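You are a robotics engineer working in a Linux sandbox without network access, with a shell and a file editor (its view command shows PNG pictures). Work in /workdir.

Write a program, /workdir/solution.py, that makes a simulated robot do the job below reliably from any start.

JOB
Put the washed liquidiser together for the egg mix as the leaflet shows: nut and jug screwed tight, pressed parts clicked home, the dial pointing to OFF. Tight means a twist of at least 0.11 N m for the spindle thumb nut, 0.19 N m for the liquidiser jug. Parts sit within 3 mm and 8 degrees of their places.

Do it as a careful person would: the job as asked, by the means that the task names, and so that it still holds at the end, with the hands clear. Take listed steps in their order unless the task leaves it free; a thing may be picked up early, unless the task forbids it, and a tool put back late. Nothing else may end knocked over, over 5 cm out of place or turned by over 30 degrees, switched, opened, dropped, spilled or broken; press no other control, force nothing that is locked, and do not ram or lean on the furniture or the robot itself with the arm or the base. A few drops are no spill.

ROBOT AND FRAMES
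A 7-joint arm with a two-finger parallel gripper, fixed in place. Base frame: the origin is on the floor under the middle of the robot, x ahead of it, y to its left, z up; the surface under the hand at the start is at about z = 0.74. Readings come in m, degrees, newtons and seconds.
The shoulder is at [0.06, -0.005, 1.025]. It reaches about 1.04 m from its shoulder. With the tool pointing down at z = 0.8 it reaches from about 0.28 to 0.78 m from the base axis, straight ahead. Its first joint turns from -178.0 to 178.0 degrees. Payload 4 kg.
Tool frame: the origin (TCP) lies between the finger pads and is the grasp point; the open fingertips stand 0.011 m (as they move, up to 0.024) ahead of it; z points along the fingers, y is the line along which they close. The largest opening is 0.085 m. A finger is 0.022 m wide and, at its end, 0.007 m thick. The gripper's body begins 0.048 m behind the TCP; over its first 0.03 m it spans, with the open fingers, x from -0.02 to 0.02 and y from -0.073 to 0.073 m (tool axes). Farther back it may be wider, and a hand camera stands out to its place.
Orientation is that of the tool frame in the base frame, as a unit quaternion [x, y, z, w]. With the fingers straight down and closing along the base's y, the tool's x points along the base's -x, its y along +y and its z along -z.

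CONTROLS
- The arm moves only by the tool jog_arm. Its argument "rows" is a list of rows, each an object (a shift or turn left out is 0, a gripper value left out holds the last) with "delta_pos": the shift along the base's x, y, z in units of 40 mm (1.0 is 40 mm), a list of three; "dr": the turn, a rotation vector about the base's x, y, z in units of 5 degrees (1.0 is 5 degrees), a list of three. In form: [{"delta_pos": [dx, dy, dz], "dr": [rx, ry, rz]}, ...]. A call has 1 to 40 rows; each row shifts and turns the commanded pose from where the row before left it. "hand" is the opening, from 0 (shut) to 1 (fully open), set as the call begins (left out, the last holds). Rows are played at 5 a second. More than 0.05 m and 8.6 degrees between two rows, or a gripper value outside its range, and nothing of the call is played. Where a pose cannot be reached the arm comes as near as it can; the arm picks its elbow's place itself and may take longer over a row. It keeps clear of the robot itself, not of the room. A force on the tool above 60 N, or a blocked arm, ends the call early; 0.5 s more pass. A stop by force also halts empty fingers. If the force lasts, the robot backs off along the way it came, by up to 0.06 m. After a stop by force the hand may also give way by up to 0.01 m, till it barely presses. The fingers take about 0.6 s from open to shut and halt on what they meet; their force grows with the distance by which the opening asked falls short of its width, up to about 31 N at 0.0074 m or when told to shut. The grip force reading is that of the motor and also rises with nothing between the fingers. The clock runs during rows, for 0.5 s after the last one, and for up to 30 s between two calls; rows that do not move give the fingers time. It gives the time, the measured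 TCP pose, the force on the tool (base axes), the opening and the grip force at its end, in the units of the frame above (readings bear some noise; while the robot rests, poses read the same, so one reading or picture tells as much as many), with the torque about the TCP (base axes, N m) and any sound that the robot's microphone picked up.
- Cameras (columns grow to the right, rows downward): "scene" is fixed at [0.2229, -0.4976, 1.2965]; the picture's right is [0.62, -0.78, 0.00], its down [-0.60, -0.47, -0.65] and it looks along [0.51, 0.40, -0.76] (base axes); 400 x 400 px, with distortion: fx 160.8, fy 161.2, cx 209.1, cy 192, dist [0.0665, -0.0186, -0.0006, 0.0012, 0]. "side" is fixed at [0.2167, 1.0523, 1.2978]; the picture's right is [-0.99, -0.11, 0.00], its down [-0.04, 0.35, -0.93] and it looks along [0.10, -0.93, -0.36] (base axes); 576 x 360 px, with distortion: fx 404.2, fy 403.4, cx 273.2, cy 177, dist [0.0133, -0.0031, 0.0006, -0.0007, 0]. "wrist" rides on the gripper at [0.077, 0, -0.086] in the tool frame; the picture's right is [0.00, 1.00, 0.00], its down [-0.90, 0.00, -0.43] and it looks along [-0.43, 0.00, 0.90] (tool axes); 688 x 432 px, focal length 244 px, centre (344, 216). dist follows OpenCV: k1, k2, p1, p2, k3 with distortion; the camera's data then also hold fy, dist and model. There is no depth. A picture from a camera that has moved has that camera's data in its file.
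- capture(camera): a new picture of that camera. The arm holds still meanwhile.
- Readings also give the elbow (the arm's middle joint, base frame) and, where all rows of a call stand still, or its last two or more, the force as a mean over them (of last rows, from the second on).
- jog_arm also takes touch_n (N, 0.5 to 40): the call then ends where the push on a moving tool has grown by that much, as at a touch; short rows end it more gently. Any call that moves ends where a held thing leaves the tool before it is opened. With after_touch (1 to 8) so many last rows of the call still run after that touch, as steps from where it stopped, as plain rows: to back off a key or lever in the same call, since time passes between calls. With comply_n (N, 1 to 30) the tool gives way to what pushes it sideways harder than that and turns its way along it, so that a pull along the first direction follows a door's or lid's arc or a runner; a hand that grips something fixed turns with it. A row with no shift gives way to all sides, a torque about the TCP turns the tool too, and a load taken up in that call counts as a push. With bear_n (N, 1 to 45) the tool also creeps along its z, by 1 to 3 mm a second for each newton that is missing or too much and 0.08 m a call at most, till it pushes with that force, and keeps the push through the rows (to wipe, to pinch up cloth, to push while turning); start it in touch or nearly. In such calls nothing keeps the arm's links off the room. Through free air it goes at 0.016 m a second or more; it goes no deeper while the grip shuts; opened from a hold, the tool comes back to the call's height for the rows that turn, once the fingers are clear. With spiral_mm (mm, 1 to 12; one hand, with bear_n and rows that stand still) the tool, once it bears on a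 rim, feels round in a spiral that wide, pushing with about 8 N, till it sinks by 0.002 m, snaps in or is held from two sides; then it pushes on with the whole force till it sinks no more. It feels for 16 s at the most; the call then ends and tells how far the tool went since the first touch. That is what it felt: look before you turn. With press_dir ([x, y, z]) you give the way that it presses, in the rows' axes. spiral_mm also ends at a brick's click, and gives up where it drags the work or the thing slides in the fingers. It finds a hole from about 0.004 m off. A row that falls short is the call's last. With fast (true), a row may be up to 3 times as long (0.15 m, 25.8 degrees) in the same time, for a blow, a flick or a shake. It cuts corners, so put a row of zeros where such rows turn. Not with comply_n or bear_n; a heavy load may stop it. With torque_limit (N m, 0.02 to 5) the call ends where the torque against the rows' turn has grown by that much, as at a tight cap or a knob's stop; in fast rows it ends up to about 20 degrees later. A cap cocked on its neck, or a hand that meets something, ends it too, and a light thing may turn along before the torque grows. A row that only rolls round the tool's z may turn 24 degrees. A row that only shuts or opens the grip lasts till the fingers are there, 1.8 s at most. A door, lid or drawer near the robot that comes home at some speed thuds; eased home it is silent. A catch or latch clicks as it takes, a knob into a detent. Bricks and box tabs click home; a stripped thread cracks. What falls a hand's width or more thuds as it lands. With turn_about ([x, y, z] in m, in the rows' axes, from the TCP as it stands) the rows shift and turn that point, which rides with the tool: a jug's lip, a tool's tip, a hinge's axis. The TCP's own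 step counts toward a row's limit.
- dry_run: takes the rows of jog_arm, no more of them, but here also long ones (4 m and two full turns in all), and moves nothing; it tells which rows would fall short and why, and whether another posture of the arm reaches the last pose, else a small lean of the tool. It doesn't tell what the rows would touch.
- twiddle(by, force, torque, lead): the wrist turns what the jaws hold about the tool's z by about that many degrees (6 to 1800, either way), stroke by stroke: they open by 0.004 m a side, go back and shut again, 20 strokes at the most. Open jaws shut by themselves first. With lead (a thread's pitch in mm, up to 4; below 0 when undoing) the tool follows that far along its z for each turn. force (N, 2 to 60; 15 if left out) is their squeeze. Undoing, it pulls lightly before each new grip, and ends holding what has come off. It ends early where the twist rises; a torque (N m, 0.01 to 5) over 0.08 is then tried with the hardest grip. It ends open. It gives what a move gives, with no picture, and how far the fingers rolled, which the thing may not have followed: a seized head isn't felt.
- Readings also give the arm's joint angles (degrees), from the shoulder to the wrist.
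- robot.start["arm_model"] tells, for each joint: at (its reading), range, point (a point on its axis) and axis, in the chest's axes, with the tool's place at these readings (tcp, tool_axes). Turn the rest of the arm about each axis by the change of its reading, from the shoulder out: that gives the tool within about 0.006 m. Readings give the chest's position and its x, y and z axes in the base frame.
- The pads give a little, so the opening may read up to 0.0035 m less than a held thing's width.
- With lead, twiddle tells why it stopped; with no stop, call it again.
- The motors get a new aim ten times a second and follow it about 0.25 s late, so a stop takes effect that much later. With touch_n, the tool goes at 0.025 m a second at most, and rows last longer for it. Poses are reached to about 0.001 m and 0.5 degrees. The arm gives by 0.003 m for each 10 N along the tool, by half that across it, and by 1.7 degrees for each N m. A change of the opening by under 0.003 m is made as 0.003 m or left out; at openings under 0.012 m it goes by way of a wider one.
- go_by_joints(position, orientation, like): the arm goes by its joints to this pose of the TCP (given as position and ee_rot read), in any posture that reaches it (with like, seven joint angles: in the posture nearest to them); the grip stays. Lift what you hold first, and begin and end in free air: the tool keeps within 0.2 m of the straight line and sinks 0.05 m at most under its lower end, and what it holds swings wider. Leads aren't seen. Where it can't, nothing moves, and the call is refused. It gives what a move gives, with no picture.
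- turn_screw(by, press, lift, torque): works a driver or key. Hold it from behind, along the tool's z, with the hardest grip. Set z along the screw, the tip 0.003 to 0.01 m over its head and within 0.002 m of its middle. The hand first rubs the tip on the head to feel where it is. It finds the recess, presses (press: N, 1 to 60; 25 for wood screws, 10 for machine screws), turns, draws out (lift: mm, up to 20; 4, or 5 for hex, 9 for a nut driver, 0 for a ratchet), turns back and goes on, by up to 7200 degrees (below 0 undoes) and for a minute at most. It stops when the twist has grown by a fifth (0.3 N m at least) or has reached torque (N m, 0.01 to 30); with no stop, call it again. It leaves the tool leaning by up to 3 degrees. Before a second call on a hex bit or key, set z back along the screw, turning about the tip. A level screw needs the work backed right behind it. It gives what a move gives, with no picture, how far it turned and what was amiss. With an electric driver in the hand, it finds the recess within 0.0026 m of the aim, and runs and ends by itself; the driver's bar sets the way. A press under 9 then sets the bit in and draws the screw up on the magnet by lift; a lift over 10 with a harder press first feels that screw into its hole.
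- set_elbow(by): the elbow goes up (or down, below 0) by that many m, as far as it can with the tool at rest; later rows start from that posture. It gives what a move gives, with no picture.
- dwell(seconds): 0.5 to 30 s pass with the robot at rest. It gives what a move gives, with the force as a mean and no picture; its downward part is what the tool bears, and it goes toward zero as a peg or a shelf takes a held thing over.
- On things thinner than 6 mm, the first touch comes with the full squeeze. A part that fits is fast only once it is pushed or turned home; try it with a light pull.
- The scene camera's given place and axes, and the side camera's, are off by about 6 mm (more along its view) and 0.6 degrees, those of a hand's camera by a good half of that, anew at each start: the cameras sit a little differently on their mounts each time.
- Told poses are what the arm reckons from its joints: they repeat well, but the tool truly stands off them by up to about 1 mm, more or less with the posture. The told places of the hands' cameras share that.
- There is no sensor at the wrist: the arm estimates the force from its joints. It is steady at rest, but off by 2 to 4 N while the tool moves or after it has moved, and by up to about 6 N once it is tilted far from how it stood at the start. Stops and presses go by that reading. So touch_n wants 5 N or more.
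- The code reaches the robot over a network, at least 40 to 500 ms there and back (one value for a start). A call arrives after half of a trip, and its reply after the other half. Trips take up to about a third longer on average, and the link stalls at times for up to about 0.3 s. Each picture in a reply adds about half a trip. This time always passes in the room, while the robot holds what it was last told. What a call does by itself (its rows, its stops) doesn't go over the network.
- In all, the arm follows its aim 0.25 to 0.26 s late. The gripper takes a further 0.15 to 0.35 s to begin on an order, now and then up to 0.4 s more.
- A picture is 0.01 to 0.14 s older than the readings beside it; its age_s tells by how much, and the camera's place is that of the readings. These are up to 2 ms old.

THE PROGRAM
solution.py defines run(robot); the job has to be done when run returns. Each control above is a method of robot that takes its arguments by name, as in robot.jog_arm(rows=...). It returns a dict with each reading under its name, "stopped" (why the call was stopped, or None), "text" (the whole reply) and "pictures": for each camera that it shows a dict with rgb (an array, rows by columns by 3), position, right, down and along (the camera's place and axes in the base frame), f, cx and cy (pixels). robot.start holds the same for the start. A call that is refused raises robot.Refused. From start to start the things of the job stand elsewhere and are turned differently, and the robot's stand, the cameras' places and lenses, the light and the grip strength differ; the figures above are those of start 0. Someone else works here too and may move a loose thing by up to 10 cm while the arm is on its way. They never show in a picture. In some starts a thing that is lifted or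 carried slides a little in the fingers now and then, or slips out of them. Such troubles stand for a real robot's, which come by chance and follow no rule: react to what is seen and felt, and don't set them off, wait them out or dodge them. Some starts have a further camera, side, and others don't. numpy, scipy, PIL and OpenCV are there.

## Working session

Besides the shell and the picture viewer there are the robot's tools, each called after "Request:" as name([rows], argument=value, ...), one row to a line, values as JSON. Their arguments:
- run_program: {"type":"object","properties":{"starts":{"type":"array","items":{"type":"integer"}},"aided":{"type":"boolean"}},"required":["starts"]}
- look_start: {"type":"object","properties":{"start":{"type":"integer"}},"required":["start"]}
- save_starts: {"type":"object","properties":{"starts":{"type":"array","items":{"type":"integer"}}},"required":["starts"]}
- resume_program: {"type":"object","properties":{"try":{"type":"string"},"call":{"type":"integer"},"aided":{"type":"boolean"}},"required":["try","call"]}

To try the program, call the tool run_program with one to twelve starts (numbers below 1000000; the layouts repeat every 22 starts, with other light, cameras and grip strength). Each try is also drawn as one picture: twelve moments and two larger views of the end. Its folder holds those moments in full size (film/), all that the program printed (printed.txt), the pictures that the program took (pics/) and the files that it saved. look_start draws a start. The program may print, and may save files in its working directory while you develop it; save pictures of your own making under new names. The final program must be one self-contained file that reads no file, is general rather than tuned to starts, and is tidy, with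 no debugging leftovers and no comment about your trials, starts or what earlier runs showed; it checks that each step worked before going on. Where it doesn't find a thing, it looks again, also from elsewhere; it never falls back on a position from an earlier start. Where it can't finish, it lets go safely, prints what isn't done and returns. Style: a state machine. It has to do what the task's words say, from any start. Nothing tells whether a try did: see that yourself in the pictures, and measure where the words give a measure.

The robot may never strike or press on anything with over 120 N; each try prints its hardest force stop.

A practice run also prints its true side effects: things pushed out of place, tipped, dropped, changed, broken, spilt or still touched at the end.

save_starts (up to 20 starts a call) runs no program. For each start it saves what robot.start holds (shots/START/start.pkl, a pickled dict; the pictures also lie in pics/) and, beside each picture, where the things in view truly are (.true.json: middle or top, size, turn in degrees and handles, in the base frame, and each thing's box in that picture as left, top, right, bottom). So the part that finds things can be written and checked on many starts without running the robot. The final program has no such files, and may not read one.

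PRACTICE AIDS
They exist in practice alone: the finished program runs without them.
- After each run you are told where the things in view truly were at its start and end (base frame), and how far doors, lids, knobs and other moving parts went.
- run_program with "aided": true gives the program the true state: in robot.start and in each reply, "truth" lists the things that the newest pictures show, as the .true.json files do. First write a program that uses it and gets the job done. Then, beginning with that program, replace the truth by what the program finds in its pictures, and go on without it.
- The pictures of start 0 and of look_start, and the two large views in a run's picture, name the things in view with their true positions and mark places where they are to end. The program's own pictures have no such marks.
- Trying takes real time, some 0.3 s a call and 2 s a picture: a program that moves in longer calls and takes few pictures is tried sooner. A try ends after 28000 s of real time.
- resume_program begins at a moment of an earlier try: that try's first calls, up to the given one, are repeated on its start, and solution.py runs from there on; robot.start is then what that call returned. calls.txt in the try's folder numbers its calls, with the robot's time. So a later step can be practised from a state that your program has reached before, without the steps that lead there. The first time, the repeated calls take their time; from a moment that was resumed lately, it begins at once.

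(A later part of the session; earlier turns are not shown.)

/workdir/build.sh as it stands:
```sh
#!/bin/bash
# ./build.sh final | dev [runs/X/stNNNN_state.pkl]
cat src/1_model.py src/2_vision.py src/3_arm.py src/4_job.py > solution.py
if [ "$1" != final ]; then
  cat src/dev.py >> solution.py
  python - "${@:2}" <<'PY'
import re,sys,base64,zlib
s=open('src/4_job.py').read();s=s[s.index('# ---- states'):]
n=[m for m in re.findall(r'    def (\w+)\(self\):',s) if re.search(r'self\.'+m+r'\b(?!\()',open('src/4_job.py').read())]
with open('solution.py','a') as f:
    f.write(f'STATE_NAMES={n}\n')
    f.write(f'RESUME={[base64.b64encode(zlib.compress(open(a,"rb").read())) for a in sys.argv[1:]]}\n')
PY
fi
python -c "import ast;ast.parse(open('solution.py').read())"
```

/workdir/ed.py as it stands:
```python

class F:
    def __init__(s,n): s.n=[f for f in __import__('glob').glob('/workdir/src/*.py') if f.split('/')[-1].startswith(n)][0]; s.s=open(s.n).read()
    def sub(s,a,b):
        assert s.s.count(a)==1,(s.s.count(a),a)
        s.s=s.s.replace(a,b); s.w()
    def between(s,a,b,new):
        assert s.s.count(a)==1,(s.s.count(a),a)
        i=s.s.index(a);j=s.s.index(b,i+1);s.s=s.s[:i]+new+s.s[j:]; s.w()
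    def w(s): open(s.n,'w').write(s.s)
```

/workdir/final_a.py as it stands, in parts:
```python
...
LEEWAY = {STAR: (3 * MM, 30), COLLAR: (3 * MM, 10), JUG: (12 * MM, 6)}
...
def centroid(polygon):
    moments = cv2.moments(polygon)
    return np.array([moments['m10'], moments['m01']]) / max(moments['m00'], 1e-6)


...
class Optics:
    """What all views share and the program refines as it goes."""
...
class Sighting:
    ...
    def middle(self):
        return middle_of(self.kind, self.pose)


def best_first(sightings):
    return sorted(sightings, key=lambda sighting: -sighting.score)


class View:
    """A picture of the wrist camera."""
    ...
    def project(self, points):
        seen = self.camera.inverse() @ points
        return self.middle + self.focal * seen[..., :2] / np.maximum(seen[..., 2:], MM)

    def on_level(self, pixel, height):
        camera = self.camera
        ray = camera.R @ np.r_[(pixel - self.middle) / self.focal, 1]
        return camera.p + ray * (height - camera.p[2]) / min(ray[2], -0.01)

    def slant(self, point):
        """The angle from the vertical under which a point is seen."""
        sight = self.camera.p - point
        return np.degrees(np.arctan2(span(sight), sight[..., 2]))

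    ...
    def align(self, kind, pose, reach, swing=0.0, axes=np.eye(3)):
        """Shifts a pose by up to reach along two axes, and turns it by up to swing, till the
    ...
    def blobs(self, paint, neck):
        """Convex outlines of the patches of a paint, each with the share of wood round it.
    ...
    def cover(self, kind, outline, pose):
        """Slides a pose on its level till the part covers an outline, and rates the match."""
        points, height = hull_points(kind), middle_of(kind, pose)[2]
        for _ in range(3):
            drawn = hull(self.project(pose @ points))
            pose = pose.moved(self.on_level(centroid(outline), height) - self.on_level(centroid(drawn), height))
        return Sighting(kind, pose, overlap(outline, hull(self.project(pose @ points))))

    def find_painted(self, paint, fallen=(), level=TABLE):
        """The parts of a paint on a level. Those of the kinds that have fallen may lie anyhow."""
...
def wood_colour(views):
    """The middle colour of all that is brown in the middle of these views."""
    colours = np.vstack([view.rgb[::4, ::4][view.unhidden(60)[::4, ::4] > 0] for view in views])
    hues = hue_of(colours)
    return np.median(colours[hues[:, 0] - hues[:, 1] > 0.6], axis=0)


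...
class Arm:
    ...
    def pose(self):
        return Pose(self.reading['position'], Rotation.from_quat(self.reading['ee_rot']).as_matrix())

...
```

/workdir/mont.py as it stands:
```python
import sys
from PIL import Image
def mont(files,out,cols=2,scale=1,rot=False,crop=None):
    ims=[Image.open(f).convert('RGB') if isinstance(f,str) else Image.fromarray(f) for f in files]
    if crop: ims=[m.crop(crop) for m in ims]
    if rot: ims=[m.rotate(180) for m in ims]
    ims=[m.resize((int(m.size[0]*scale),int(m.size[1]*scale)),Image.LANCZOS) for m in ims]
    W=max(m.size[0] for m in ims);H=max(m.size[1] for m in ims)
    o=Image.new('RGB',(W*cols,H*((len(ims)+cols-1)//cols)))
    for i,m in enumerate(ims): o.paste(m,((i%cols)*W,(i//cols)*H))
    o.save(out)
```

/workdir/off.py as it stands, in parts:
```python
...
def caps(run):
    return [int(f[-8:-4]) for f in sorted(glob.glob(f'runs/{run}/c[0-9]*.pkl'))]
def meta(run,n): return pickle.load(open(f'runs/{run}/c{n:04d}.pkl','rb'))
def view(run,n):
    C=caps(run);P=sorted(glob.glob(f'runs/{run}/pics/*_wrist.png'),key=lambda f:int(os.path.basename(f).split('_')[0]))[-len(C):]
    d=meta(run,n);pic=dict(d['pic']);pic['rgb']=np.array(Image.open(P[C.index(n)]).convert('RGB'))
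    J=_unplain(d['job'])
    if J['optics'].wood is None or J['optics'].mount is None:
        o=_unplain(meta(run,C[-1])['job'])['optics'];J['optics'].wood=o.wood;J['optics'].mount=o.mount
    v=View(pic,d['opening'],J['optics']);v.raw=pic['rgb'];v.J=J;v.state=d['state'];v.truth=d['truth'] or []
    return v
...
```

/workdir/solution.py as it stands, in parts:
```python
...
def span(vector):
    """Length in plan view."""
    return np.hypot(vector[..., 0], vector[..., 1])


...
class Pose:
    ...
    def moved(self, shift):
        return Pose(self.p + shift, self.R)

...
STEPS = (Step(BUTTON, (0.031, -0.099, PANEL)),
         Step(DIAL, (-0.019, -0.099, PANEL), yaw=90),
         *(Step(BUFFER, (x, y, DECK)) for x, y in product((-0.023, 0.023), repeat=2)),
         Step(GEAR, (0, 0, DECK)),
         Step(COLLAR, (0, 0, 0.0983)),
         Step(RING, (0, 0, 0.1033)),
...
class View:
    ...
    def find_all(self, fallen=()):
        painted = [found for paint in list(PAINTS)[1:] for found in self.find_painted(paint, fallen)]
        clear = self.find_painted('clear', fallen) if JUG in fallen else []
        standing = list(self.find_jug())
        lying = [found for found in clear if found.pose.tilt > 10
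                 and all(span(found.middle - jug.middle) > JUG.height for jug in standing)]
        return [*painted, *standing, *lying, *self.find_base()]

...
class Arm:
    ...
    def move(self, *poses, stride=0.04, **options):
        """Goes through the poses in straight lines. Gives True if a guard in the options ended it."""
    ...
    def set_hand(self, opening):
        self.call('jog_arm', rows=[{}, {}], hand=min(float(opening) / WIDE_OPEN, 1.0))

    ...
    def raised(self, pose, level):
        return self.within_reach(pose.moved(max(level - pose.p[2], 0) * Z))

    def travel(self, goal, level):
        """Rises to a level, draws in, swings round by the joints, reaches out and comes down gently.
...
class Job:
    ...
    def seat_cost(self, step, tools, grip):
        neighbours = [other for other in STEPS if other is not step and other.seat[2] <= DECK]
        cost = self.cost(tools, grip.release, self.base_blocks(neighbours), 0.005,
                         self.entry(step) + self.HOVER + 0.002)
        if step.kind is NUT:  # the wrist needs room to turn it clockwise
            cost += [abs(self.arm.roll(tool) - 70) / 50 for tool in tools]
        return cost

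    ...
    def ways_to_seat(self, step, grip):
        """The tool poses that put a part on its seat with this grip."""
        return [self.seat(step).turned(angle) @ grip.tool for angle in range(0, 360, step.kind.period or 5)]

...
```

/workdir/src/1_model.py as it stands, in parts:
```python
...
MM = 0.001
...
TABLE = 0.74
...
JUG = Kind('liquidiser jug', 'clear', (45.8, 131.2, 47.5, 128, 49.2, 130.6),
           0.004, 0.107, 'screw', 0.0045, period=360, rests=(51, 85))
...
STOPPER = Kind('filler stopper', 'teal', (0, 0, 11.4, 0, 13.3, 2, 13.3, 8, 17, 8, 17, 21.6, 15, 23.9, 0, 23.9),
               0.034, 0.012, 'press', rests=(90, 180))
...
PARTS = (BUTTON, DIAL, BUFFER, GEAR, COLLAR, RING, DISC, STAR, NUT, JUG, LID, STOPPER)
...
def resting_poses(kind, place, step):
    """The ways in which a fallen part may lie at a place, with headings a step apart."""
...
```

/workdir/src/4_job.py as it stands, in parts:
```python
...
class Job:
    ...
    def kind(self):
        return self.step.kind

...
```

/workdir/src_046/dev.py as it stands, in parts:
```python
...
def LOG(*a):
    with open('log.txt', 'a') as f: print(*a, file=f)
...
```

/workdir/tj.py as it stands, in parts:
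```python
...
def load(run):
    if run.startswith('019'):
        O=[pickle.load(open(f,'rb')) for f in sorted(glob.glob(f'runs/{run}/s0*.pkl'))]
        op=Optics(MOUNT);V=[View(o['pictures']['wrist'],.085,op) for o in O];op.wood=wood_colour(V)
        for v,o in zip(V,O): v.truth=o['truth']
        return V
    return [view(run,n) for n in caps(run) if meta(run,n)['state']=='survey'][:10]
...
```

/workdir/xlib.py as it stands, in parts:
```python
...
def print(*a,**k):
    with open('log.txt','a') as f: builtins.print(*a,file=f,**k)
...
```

Request:
run_program(starts=[2001,2002,2003,2004,2005,2006,2007,2008])

```text
start 2001: the program ran to its end; ended at 1295 s after 558 calls; force stops 0; side effects: none; picture: runs/047_start2001/film.png
truly, at the start (base frame, m): liquidiser base middle [0.425, 0.104, 0.798], turned 47.0 degrees; jug collar middle [0.629, 0.192, 0.765], turned -87.0 degrees; seal ring middle [0.634, 0.381, 0.744], turned 37.0 degrees; frothing disc middle [0.43, 0.32, 0.746], turned 28.0 degrees; egg beater star middle [0.715, 0.207, 0.746], turned 79.0 degrees; drive gear middle [0.557, 0.379, 0.746], turned -64.0 degrees; rubber buffer middle [0.676, 0.304, 0.746], turned 23.0 degrees; rubber buffer middle [0.643, 0.302, 0.746], turned 109.0 degrees; rubber buffer middle [0.436, 0.411, 0.746], turned 120.0 degrees; spindle thumb nut middle [0.659, 0.073, 0.748], turned 166.0 degrees; liquidiser jug middle [0.784, -0.19, 0.806], turned -50.0 degrees; jug lid middle [0.497, -0.278, 0.754], turned -93.0 degrees; filler stopper middle [0.604, -0.131, 0.752], turned -85.0 degrees; speed dial middle [0.594, -0.225, 0.749], turned -39.0 degrees; pulse button middle [0.362, -0.105, 0.747], turned -52.0 degrees
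truly, at the end (base frame, m): liquidiser base middle [0.425, 0.104, 0.798], turned 47.0 degrees; jug collar middle [0.403, 0.125, 0.863], turned -134.0 degrees; seal ring middle [0.403, 0.126, 0.847], turned 24.0 degrees; frothing disc middle [0.403, 0.126, 0.857], turned 12.0 degrees; egg beater star middle [0.403, 0.126, 0.87], turned 106.0 degrees; drive gear middle [0.402, 0.125, 0.831], turned -55.0 degrees; spindle thumb nut middle [0.403, 0.125, 0.885], turned -133.0 degrees; liquidiser jug middle [0.416, 0.138, 0.918], turned 46.0 degrees; jug lid middle [0.403, 0.125, 0.99], turned -42.0 degrees; filler stopper middle [0.403, 0.125, 1.007], turned -45.0 degrees; speed dial middle [0.461, 0.043, 0.793], turned 46.0 degrees; pulse button middle [0.496, 0.08, 0.792], turned -39.0 degrees
The liquidiser is put together.

start 2002: the program ran to its end; ended at 1922 s after 746 calls; force stops 0; side effects: none; picture: runs/047_start2002/film.png
truly, at the start (base frame, m): liquidiser base middle [0.651, -0.149, 0.798], turned -95.0 degrees; jug collar middle [0.617, 0.131, 0.765], turned 28.0 degrees; seal ring middle [0.484, 0.112, 0.744], turned 72.0 degrees; frothing disc middle [0.602, 0.017, 0.746], turned -67.0 degrees; egg beater star middle [0.723, 0.135, 0.746], turned 140.0 degrees; drive gear middle [0.661, 0.264, 0.746], turned 70.0 degrees; rubber buffer middle [0.709, 0.326, 0.746], turned 128.0 degrees; rubber buffer middle [0.476, 0.222, 0.746], turned 9.0 degrees; rubber buffer middle [0.507, 0.257, 0.746], turned -62.0 degrees; rubber buffer middle [0.472, 0.307, 0.746], turned -63.0 degrees; spindle thumb nut middle [0.57, 0.238, 0.748], turned -95.0 degrees; liquidiser jug middle [0.722, -0.325, 0.806], turned 7.0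 degrees; jug lid middle [0.551, -0.557, 0.754], turned 31.0 degrees; filler stopper middle [0.781, -0.454, 0.752], turned -66.0 degrees; speed dial middle [0.425, -0.32, 0.749], turned 84.0 degrees; pulse button middle [0.476, -0.097, 0.747], turned 73.0 degrees
truly, at the end (base frame, m): liquidiser base middle [0.651, -0.149, 0.798], turned -95.0 degrees; jug collar middle [0.682, -0.15, 0.863], turned 84.0 degrees; seal ring middle [0.681, -0.149, 0.847], turned 42.0 degrees; frothing disc middle [0.681, -0.15, 0.857], turned -85.0 degrees; egg beater star middle [0.681, -0.15, 0.87], turned 86.0 degrees; spindle thumb nut middle [0.682, -0.15, 0.885], turned -83.0 degrees; liquidiser jug middle [0.68, -0.168, 0.918], turned -96.0 degrees; jug lid middle [0.682, -0.15, 0.99], turned 62.0 degrees; filler stopper middle [0.485, -0.26, 0.757], turned 30.0 degrees; speed dial middle [0.585, -0.124, 0.793], turned -95.0 degrees; pulse button middle [0.58, -0.174, 0.792], turned 61.0 degrees
Stopped: the filler stopper was not found. Not fitted: filler stopper.

start 2003: the program ran to its end; ended at 1274 s after 549 calls; force stops 0; side effects: none; picture: runs/047_start2003/film.png
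truly, at the start (base frame, m): liquidiser base middle [0.57, -0.149, 0.798], turned -86.0 degrees; jug collar middle [0.667, 0.203, 0.765], turned 43.0 degrees; seal ring middle [0.296, 0.122, 0.744], turned -3.0 degrees; frothing disc middle [0.627, 0.027, 0.746], turned 140.0 degrees; egg beater star middle [0.559, 0.238, 0.746], turned -134.0 degrees; drive gear middle [0.736, -0.057, 0.746], turned -156.0 degrees; rubber buffer middle [0.411, 0.08, 0.746], turned 119.0 degrees; rubber buffer middle [0.469, 0.112, 0.746], turned 83.0 degrees; rubber buffer middle [0.568, 0.119, 0.746], turned 86.0 degrees; rubber buffer middle [0.445, -0.052, 0.746], turned -114.0 degrees; spindle thumb nut middle [0.542, -0.002, 0.748], turned -108.0 degrees; liquidiser jug middle [0.663, -0.337, 0.806], turned -178.0 degrees; jug lid middle [0.415, -0.402, 0.754], turned 17.0 degrees; filler stopper middle [0.765, -0.217, 0.752], turned 37.0 degrees; speed dial middle [0.62, -0.043, 0.749], turned 1.0 degrees; pulse button middle [0.527, 0.093, 0.747], turned -171.0 degrees
truly, at the end (base frame, m): liquidiser base middle [0.57, -0.149, 0.798], turned -86.0 degrees; jug collar middle [0.602, -0.145, 0.863], turned 94.0 degrees; seal ring middle [0.602, -0.145, 0.847], turned -49.0 degrees; liquidiser jug middle [0.604, -0.163, 0.918], turned -83.0 degrees; jug lid middle [0.602, -0.145, 0.99], turned 50.0 degrees; filler stopper middle [0.602, -0.145, 1.007], turned 35.0 degrees; speed dial middle [0.501, -0.135, 0.793], turned -86.0 degrees
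The liquidiser is put together.

start 2004: the program ran to its end; ended at 1552 s after 562 calls; force stops 0; side effects: none; picture: runs/047_start2004/film.png
truly, at the start (base frame, m): liquidiser base middle [0.645, -0.177, 0.798], turned -98.0 degrees; jug collar middle [0.6, 0.165, 0.765], turned 44.0 degrees; seal ring middle [0.609, 0.322, 0.744], turned 107.0 degrees; frothing disc middle [0.594, 0.037, 0.746], turned 39.0 degrees; egg beater star middle [0.68, 0.417, 0.746], turned 62.0 degrees; drive gear middle [0.712, -0.045, 0.746], turned -129.0 degrees; rubber buffer middle [0.531, 0.305, 0.746], turned 178.0 degrees; spindle thumb nut middle [0.783, 0.325, 0.748], turned -159.0 degrees; liquidiser jug middle [0.704, -0.345, 0.806], turned -94.0 degrees; jug lid middle [0.435, -0.57, 0.754], turned 165.0 degrees; filler stopper middle [0.838, -0.183, 0.752], turned 32.0 degrees; speed dial middle [0.437, -0.272, 0.749], turned 73.0 degrees; pulse button middle [0.384, -0.321, 0.747], turned 104.0 degrees
truly, at the end (base frame, m): liquidiser base middle [0.645, -0.177, 0.798], turned -98.0 degrees; jug collar middle [0.676, -0.18, 0.863], turned 81.0 degrees; seal ring middle [0.675, -0.181, 0.847], turned 56.0 degrees; frothing disc middle [0.676, -0.181, 0.857], turned 15.0 degrees; egg beater star middle [0.676, -0.18, 0.87], turned 18.0 degrees; drive gear middle [0.675, -0.181, 0.831], turned -177.0 degrees; rubber buffer middle [0.695, -0.207, 0.832], turned 53.0 degrees; spindle thumb nut middle [0.676, -0.18, 0.885], turned -144.0 degrees; liquidiser jug middle [0.673, -0.198, 0.918], turned -98.0 degrees; jug lid middle [0.676, -0.18, 0.99], turned -158.0 degrees; filler stopper middle [0.676, -0.18, 1.007], turned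 30.0 degrees; speed dial middle [0.58, -0.148, 0.793], turned -98.0 degrees; pulse button middle [0.573, -0.198, 0.792], turned 128.0 degrees
The liquidiser is put together.

start 2005: the program ran to its end; ended at 1561 s after 623 calls; force stops 0; side effects: none; picture: runs/047_start2005/film.png
truly, at the start (base frame, m): liquidiser base middle [0.477, -0.225, 0.798], turned -102.0 degrees; jug collar middle [0.556, 0.191, 0.765], turned 174.0 degrees; seal ring middle [0.663, 0.17, 0.744], turned -97.0 degrees; frothing disc middle [0.394, 0.091, 0.746], turned -81.0 degrees; egg beater star middle [0.721, 0.406, 0.746], turned 91.0 degrees; drive gear middle [0.611, -0.061, 0.746], turned 35.0 degrees; rubber buffer middle [0.609, 0.258, 0.746], turned 49.0 degrees; rubber buffer middle [0.54, -0.032, 0.746], turned -123.0 degrees; spindle thumb nut middle [0.684, 0.314, 0.748], turned -105.0 degrees; liquidiser jug middle [0.746, -0.275, 0.806], turned 62.0 degrees; jug lid middle [0.542, -0.417, 0.754], turned 111.0 degrees; filler stopper middle [0.616, -0.525, 0.752], turned -75.0 degrees; speed dial middle [0.654, -0.156, 0.749], turned 30.0 degrees; pulse button middle [0.766, -0.092, 0.747], turned -161.0 degrees
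truly, at the end (base frame, m): liquidiser base middle [0.477, -0.225, 0.798], turned -102.0 degrees; jug collar middle [0.507, -0.231, 0.863], turned 78.0 degrees; seal ring middle [0.508, -0.231, 0.847], turned -135.0 degrees; frothing disc middle [0.508, -0.23, 0.857], turned -126.0 degrees; egg beater star middle [0.508, -0.231, 0.87], turned 18.0 degrees; drive gear middle [0.507, -0.231, 0.831], turned 15.0 degrees; spindle thumb nut middle [0.507, -0.231, 0.885], turned -102.0 degrees; liquidiser jug middle [0.503, -0.248, 0.918], turned -101.0 degrees; jug lid middle [0.507, -0.231, 0.99], turned 121.0 degrees; filler stopper middle [0.507, -0.231, 1.007], turned -61.0 degrees; speed dial middle [0.414, -0.193, 0.793], turned -103.0 degrees; pulse button middle [0.404, -0.241, 0.792], turned 175.0 degrees
The liquidiser is put together.

start 2006: the program ran to its end; ended at 1376 s after 574 calls; force stops 0; side effects: none; picture: runs/047_start2006/film.png
truly, at the start (base frame, m): liquidiser base middle [0.604, -0.174, 0.798], turned 101.0 degrees; jug collar middle [0.724, 0.16, 0.765], turned -38.0 degrees; seal ring middle [0.485, 0.264, 0.744], turned -98.0 degrees; frothing disc middle [0.601, 0.028, 0.746], turned -56.0 degrees; egg beater star middle [0.405, 0.108, 0.746], turned -158.0 degrees; drive gear middle [0.592, 0.293, 0.746], turned -156.0 degrees; rubber buffer middle [0.731, -0.008, 0.746], turned -58.0 degrees; rubber buffer middle [0.584, -0.052, 0.746], turned -66.0 degrees; rubber buffer middle [0.55, 0.168, 0.746], turned -34.0 degrees; rubber buffer middle [0.63, 0.33, 0.746], turned -85.0 degrees; spindle thumb nut middle [0.497, -0.047, 0.748], turned 160.0 degrees; liquidiser jug middle [0.824, -0.416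, 0.806], turned 110.0 degrees; jug lid middle [0.558, -0.462, 0.754], turned 89.0 degrees; filler stopper middle [0.525, -0.302, 0.752], turned 30.0 degrees; speed dial middle [0.768, -0.118, 0.749], turned 147.0 degrees; pulse button middle [0.707, -0.291, 0.747], turned -171.0 degrees
truly, at the end (base frame, m): liquidiser base middle [0.604, -0.174, 0.798], turned 101.0 degrees; jug collar middle [0.575, -0.182, 0.863], turned -80.0 degrees; seal ring middle [0.575, -0.183, 0.847], turned -144.0 degrees; frothing disc middle [0.575, -0.183, 0.857], turned -75.0 degrees; egg beater star middle [0.575, -0.182, 0.87], turned 159.0 degrees; drive gear middle [0.574, -0.18, 0.831], turned -173.0 degrees; spindle thumb nut middle [0.575, -0.182, 0.885], turned -159.0 degrees; liquidiser jug middle [0.572, -0.164, 0.918], turned 100.0 degrees; jug lid middle [0.575, -0.182, 0.99], turned 108.0 degrees; filler stopper middle [0.575, -0.182, 1.007], turned 107.0 degrees; speed dial middle [0.675, -0.179, 0.793], turned 101.0 degrees; pulse button middle [0.665, -0.13, 0.792], turned -149.0 degrees
The liquidiser is put together.

start 2007: the program ran to its end; ended at 1280 s after 540 calls; force stops 0; side effects: none; picture: runs/047_start2007/film.png
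truly, at the start (base frame, m): liquidiser base middle [0.597, -0.141, 0.798], turned -86.0 degrees; jug collar middle [0.565, 0.282, 0.765], turned -49.0 degrees; seal ring middle [0.649, 0.485, 0.744], turned 67.0 degrees; frothing disc middle [0.524, 0.092, 0.746], turned 22.0 degrees; egg beater star middle [0.693, 0.018, 0.746], turned -131.0 degrees; drive gear middle [0.462, -0.023, 0.746], turned -120.0 degrees; rubber buffer middle [0.449, 0.043, 0.746], turned 54.0 degrees; rubber buffer middle [0.335, 0.227, 0.746], turned -79.0 degrees; rubber buffer middle [0.594, 0.083, 0.746], turned 19.0 degrees; rubber buffer middle [0.67, 0.21, 0.746], turned -176.0 degrees; spindle thumb nut middle [0.473, 0.418, 0.748], turned -90.0 degrees; liquidiser jug middle [0.6, -0.337, 0.806], turned -124.0 degrees; jug lid middle [0.425, -0.505, 0.754], turned 43.0 degrees; filler stopper middle [0.409, -0.017, 0.752], turned 85.0 degrees; speed dial middle [0.439, -0.225, 0.749], turned -106.0 degrees; pulse button middle [0.437, -0.073, 0.747], turned 155.0 degrees
truly, at the end (base frame, m): liquidiser base middle [0.597, -0.141, 0.798], turned -86.0 degrees; jug collar middle [0.629, -0.14, 0.863], turned -86.0 degrees; seal ring middle [0.63, -0.14, 0.847], turned 25.0 degrees; frothing disc middle [0.629, -0.14, 0.857], turned 13.0 degrees; drive gear middle [0.628, -0.139, 0.831], turned -110.0 degrees; spindle thumb nut middle [0.629, -0.14, 0.885], turned -103.0 degrees; liquidiser jug middle [0.631, -0.158, 0.918], turned -84.0 degrees; jug lid middle [0.629, -0.14, 0.99], turned 89.0 degrees; filler stopper middle [0.629, -0.14, 1.007], turned 85.0 degrees; speed dial middle [0.528, -0.127, 0.793], turned -86.0 degrees; pulse button middle [0.531, -0.176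, 0.792], turned 146.0 degrees
The liquidiser is put together.

start 2008: the program ran to its end; ended at 1542 s after 576 calls; force stops 0; side effects: none; picture: runs/047_start2008/film.png
truly, at the start (base frame, m): liquidiser base middle [0.571, 0.088, 0.798], turned -10.0 degrees; jug collar middle [0.667, 0.329, 0.765], turned -45.0 degrees; seal ring middle [0.4, 0.23, 0.744], turned 42.0 degrees; frothing disc middle [0.518, 0.456, 0.746], turned 146.0 degrees; egg beater star middle [0.609, 0.585, 0.746], turned 13.0 degrees; drive gear middle [0.711, 0.04, 0.746], turned 26.0 degrees; rubber buffer middle [0.325, 0.337, 0.746], turned 144.0 degrees; rubber buffer middle [0.35, 0.373, 0.746], turned -111.0 degrees; rubber buffer middle [0.721, 0.463, 0.746], turned -117.0 degrees; rubber buffer middle [0.466, 0.239, 0.746], turned 98.0 degrees; spindle thumb nut middle [0.411, 0.377, 0.748], turned 177.0 degrees; liquidiser jug middle [0.644, -0.202, 0.806], turned 6.0 degrees; jug lid middle [0.479, -0.281, 0.754], turned -111.0 degrees; filler stopper middle [0.581, -0.11, 0.752], turned -170.0 degrees; speed dial middle [0.448, -0.067, 0.749], turned 47.0 degrees; pulse button middle [0.693, -0.338, 0.747], turned 76.0 degrees
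truly, at the end (base frame, m): liquidiser base middle [0.571, 0.088, 0.798], turned -10.0 degrees; jug collar middle [0.578, 0.119, 0.863], turned -10.0 degrees; seal ring middle [0.577, 0.119, 0.847], turned 24.0 degrees; frothing disc middle [0.578, 0.119, 0.857], turned 125.0 degrees; egg beater star middle [0.578, 0.119, 0.87], turned -9.0 degrees; spindle thumb nut middle [0.578, 0.119, 0.885], turned -168.0 degrees; liquidiser jug middle [0.596, 0.115, 0.918], turned -11.0 degrees; jug lid middle [0.578, 0.119, 0.99], turned -62.0 degrees; filler stopper middle [0.578, 0.119, 1.007], turned -119.0 degrees; speed dial middle [0.541, 0.025, 0.793], turned -11.0 degrees; pulse button middle [0.59, 0.016, 0.792], turned 164.0 degrees
The liquidiser is put together.
```

```bash
cd /workdir; R=runs/047_start2002; ls $R; ls $R/pics | tail -4; cat $R/pics/$(ls $R/pics | grep json | tail -1); grep -c capture $R/calls.txt; grep capture $R/calls.txt | tail -n 75 | cut -d' ' -f1 | tr '\n' ' '
```

```text
calls.txt
film
film.png
pics
printed.txt
solution.py
800_wrist.json
800_wrist.png
805_wrist.json
805_wrist.png
{"position": [0.6815, -0.1514, 1.1586], "right": [-0.2391, -0.971, 0.004], "down": [-0.9689, 0.2388, 0.0655], "along": [-0.0646, 0.0118, -0.9979], "f": 243.7, "cx": 344.0, "cy": 216.0, "age_s": 0.033}138
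379 386 409 414 421 437 442 447 454 465 470 477 484 526 531 538 545 554 559 566 577 582 587 592 599 615 620 623 625 627 629 631 633 635 637 639 641 646 651 654 656 658 660 662 664 666 668 670 672 677 682 685 687 689 691 693 695 697 699 701 703 708 713 716 718 720 722 724 726 728 730 732 734 739 744 
```

```bash
cd /workdir && cat > fin.py <<'E'
# views of a run made with the final build (no dev logs)
from off import *
import json
def fviews(run):
    N=[int(l.split()[0]) for l in open(f'runs/{run}/calls.txt') if 'capture' in l]
    P=sorted(glob.glob(f'runs/{run}/pics/*_wrist.png'),key=lambda f:int(os.path.basename(f).split('_')[0]))[-len(N):]
    o=Optics(view('046_start119',caps('046_start119')[-1]).optics.mount);V={}
    for n,f in zip(N,P):
        pic=json.load(open(f[:-3]+'json'));pic['rgb']=np.array(Image.open(f).convert('RGB'))
        V[n]=View(pic,.085,o);V[n].raw=pic['rgb']
    o.wood=wood_colour(list(V.values())[:10]);return V
def sheet(V,ns,cols=4,s=.42):
    ims=[cv2.putText(cv2.resize(V[n].raw,None,fx=s,fy=s,interpolation=cv2.INTER_AREA),str(n),(3,14),0,.5,(255,255,0),1) for n in ns]
    while len(ims)%cols: ims.append(0*ims[0])
    Image.fromarray(np.vstack([np.hstack(ims[i:i+cols]) for i in range(0,len(ims),cols)])).save('v.png')
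E
python - <<'E'
from fin import *
V=fviews('047_start2002');sheet(V,[545,554,559,566,577,582,587,592,599,615,620,646])
for n in (615,620,623,625,627,646):
    print(n,[(s.middle.round(3),round(s.pose.tilt),round(float(s.score),2)) for s in V[n].find_painted('teal',{STOPPER})],[(round(w,2),len(o)) for o,w in V[n].blobs('teal',1)])
E
```

```text
615 [] [(np.float64(1.0), 14)]
620 [] [(np.float64(0.0), 10), (np.float64(0.0), 14), (np.float64(0.0), 13)]
623 [(array([ 0.482, -0.268,  0.757]), 90, 0.12)] [(np.float64(1.0), 15)]
625 [(array([ 0.481, -0.268,  0.757]), 90, 0.08)] [(np.float64(1.0), 13)]
627 [(array([ 0.487, -0.265,  0.757]), 90, 0.11)] [(np.float64(1.0), 15)]
646 [] [(np.float64(1.0), 14)]
```

View /workdir/v.png

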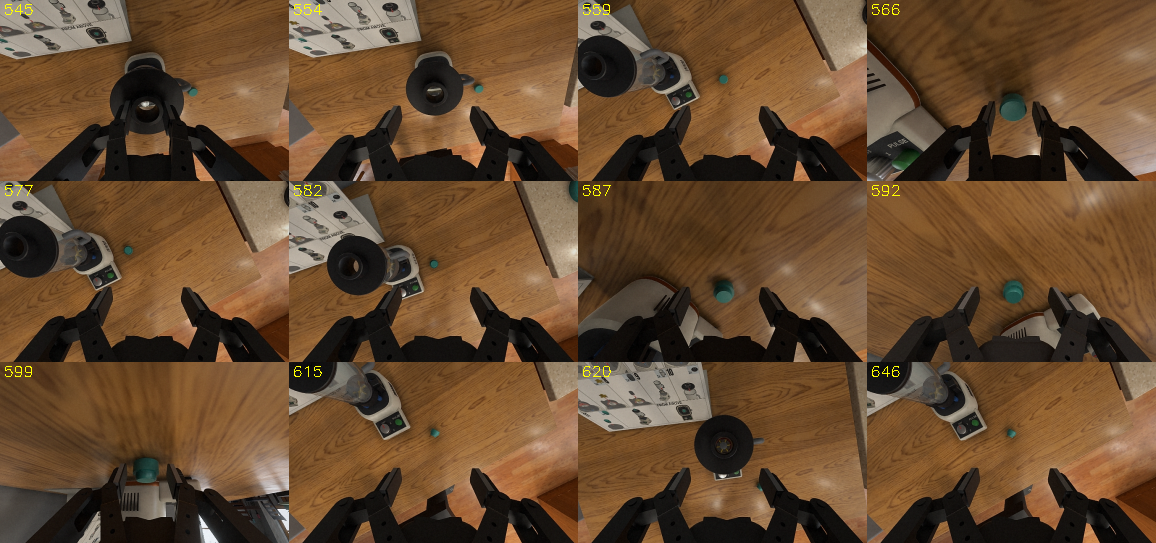

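```bash
cd /workdir && cat > t.py <<'E'
from fin import *
def rate(v,kind,P):
    q=v.project(np.array(P));best=None
    for neck in (1,5):
        for o,w in v.blobs(kind.paint,neck):
            if np.linalg.norm(centroid(o)-q)<12:
                foot=v.on_level(centroid(o),TABLE)
                C=best_first(v.cover(kind,o,g) for g in resting_poses(kind,foot,10))[:8]
                r=max((v.align(kind,c.pose,*LEEWAY.get(kind,(3*MM,0))).score,c.score) for c in C)
                best=max(best or r,r)
    return best
V=fviews('047_start2002')
for n in (577,582,615,646,677): print(n,np.round(rate(V[n],STOPPER,(.485,-.26,.757)) or 0,2))
R={}
for run in sorted(os.listdir('runs')):
    if run[:3]<'025': continue
    seen=set()
    for n in caps(run):
        d=meta(run,n)
        if d['state']!='locate': continue
        for t in d['truth'] or []:
            k=[k for k in PARTS if k.name==t['name']]
            if k and k[0] is not JUG and k[0].rests and t['tilt']>40 and t['centre'][2]<.765 and tuple(np.round(t['centre'],2)) not in seen:
                v=view(run,n)
                if v.slant(np.array(t['centre']))<20:
                    seen.add(tuple(np.round(t['centre'],2)));R.setdefault((k[0].name,round(t['tilt']/30)*30),[]).append(rate(v,k[0],t['centre']) or (0,0))
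for k,r in R.items(): print(k,len(r),np.round(sorted(r)[:3],2).tolist())
E
OMP_NUM_THREADS=1 timeout 560 python t.py
```

```text
577 0
582 0
615 [0.08 0.83]
646 [0.08 0.79]
677 [0.08 0.81]
('rubber buffer', 90) 2 [[0.17, 0.88], [0.24, 0.87]]
('rubber buffer', 180) 2 [[0.29, 0.91], [0.32, 0.9]]
('pulse button', 180) 1 [[0.25, 0.95]]
('pulse button', 90) 1 [[0.16, 0.85]]
('speed dial', 150) 1 [[0, 0]]
('speed dial', 90) 1 [[0.14, 0.91]]
('drive gear', 90) 3 [[0.0, 0.0], [0.11, 0.77], [0.13, 0.88]]
('egg beater star', 180) 4 [[0.23, 0.93], [0.23, 0.92], [0.24, 0.95]]
('egg beater star', 90) 1 [[0.05, 0.52]]
('drive gear', 180) 2 [[0.2, 0.9], [0.27, 0.95]]
('spindle thumb nut', 90) 3 [[0.14, 0.84], [0.15, 0.88], [0.15, 0.82]]
('filler stopper', 60) 1 [[0.23, 0.93]]
('filler stopper', 180) 6 [[0.07, 0.82], [0.24, 0.87], [0.28, 0.85]]
('filler stopper', 90) 11 [[0.07, 0.84], [0.08, 0.8], [0.08, 0.84]]
('spindle thumb nut', 180) 1 [[0.35, 0.83]]
```

```bash
cd /workdir && python - <<'E'
from ed import F
f=F('2')
f.between('''            fits += [self.align(cover.kind''','''        return [fit for rank''','''            for cover in best_first(covers)[:8]:
                if cover.score > (0.65 if paint in ('grey', 'clear') else 0.3):
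                    fit = self.align(cover.kind, cover.pose, *LEEWAY.get(cover.kind, (3 * MM, 0)))
                    by_outline = cover.kind in fallen and cover.score > 0.75  # on its side it shows faint edges
                    if fit.score > (0.04 if by_outline else 0.08):
                        fits.append(fit)
        fits = best_first(fits)
''')
f=F('dev')
f.sub('''            return f()
        setattr''','''            if CARRY and name == 'line_up' and not job.counts[job.step, 'injected']:
                job.counts[job.step, 'injected'] = 1
                rng = np.random.default_rng(int(abs(job.arm.aim.p[0]) * 1e7))
                if rng.random() < (CARRY if STEPS.index(job.step) > 6 else CARRY / 2):
                    tools = job.ways_to_seat(job.step, job.grip); goal = tools[job.seat_cost(job.step, tools, job.grip).argmin()]
                    u = float(np.clip(rng.uniform(-0.3, 1.3), 0, 1))
                    if u == 0: job.arm.move(job.arm.raised(job.arm.aim, rng.uniform(job.arm.aim.p[2], job.level)))
                    else: job.arm.travel(job.arm.raised(goal.moved((1 - u) * (job.arm.aim.p - goal.p)), job.level), job.level)
                    job.arm.set_hand(job.grip.approach); LOG('   injected drop', round(u, 2), 'from seat', round(span(job.arm.aim.p - goal.p), 3)); raise Slipped
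            return f()
        setattr''')
f.sub('DROP = 0\n','DROP = 0\nCARRY = 0\n')
E
python - <<'E'
from fin import *
V=fviews('047_start2002')
for n in (615,646,677): print(n,[(s.kind.name,s.middle.round(3),round(s.pose.tilt),round(float(s.score),2)) for s in V[n].find_all({STOPPER})])
E
./build.sh dev && echo "CARRY=0.45" >> solution.py
```

```text
615 [('filler stopper', array([ 0.485, -0.265,  0.757]), 90, 0.08), ('drive gear', array([ 0.247, -0.094,  0.745]), 0, 0.11), ('liquidiser base', array([ 0.679, -0.158,  0.78 ]), 0, 0.38)]
646 [('filler stopper', array([ 0.485, -0.264,  0.757]), 90, 0.08), ('liquidiser base', array([ 0.679, -0.159,  0.78 ]), 0, 0.38)]
677 [('filler stopper', array([ 0.485, -0.264,  0.757]), 90, 0.08), ('liquidiser base', array([ 0.679, -0.158,  0.78 ]), 0, 0.38)]
```

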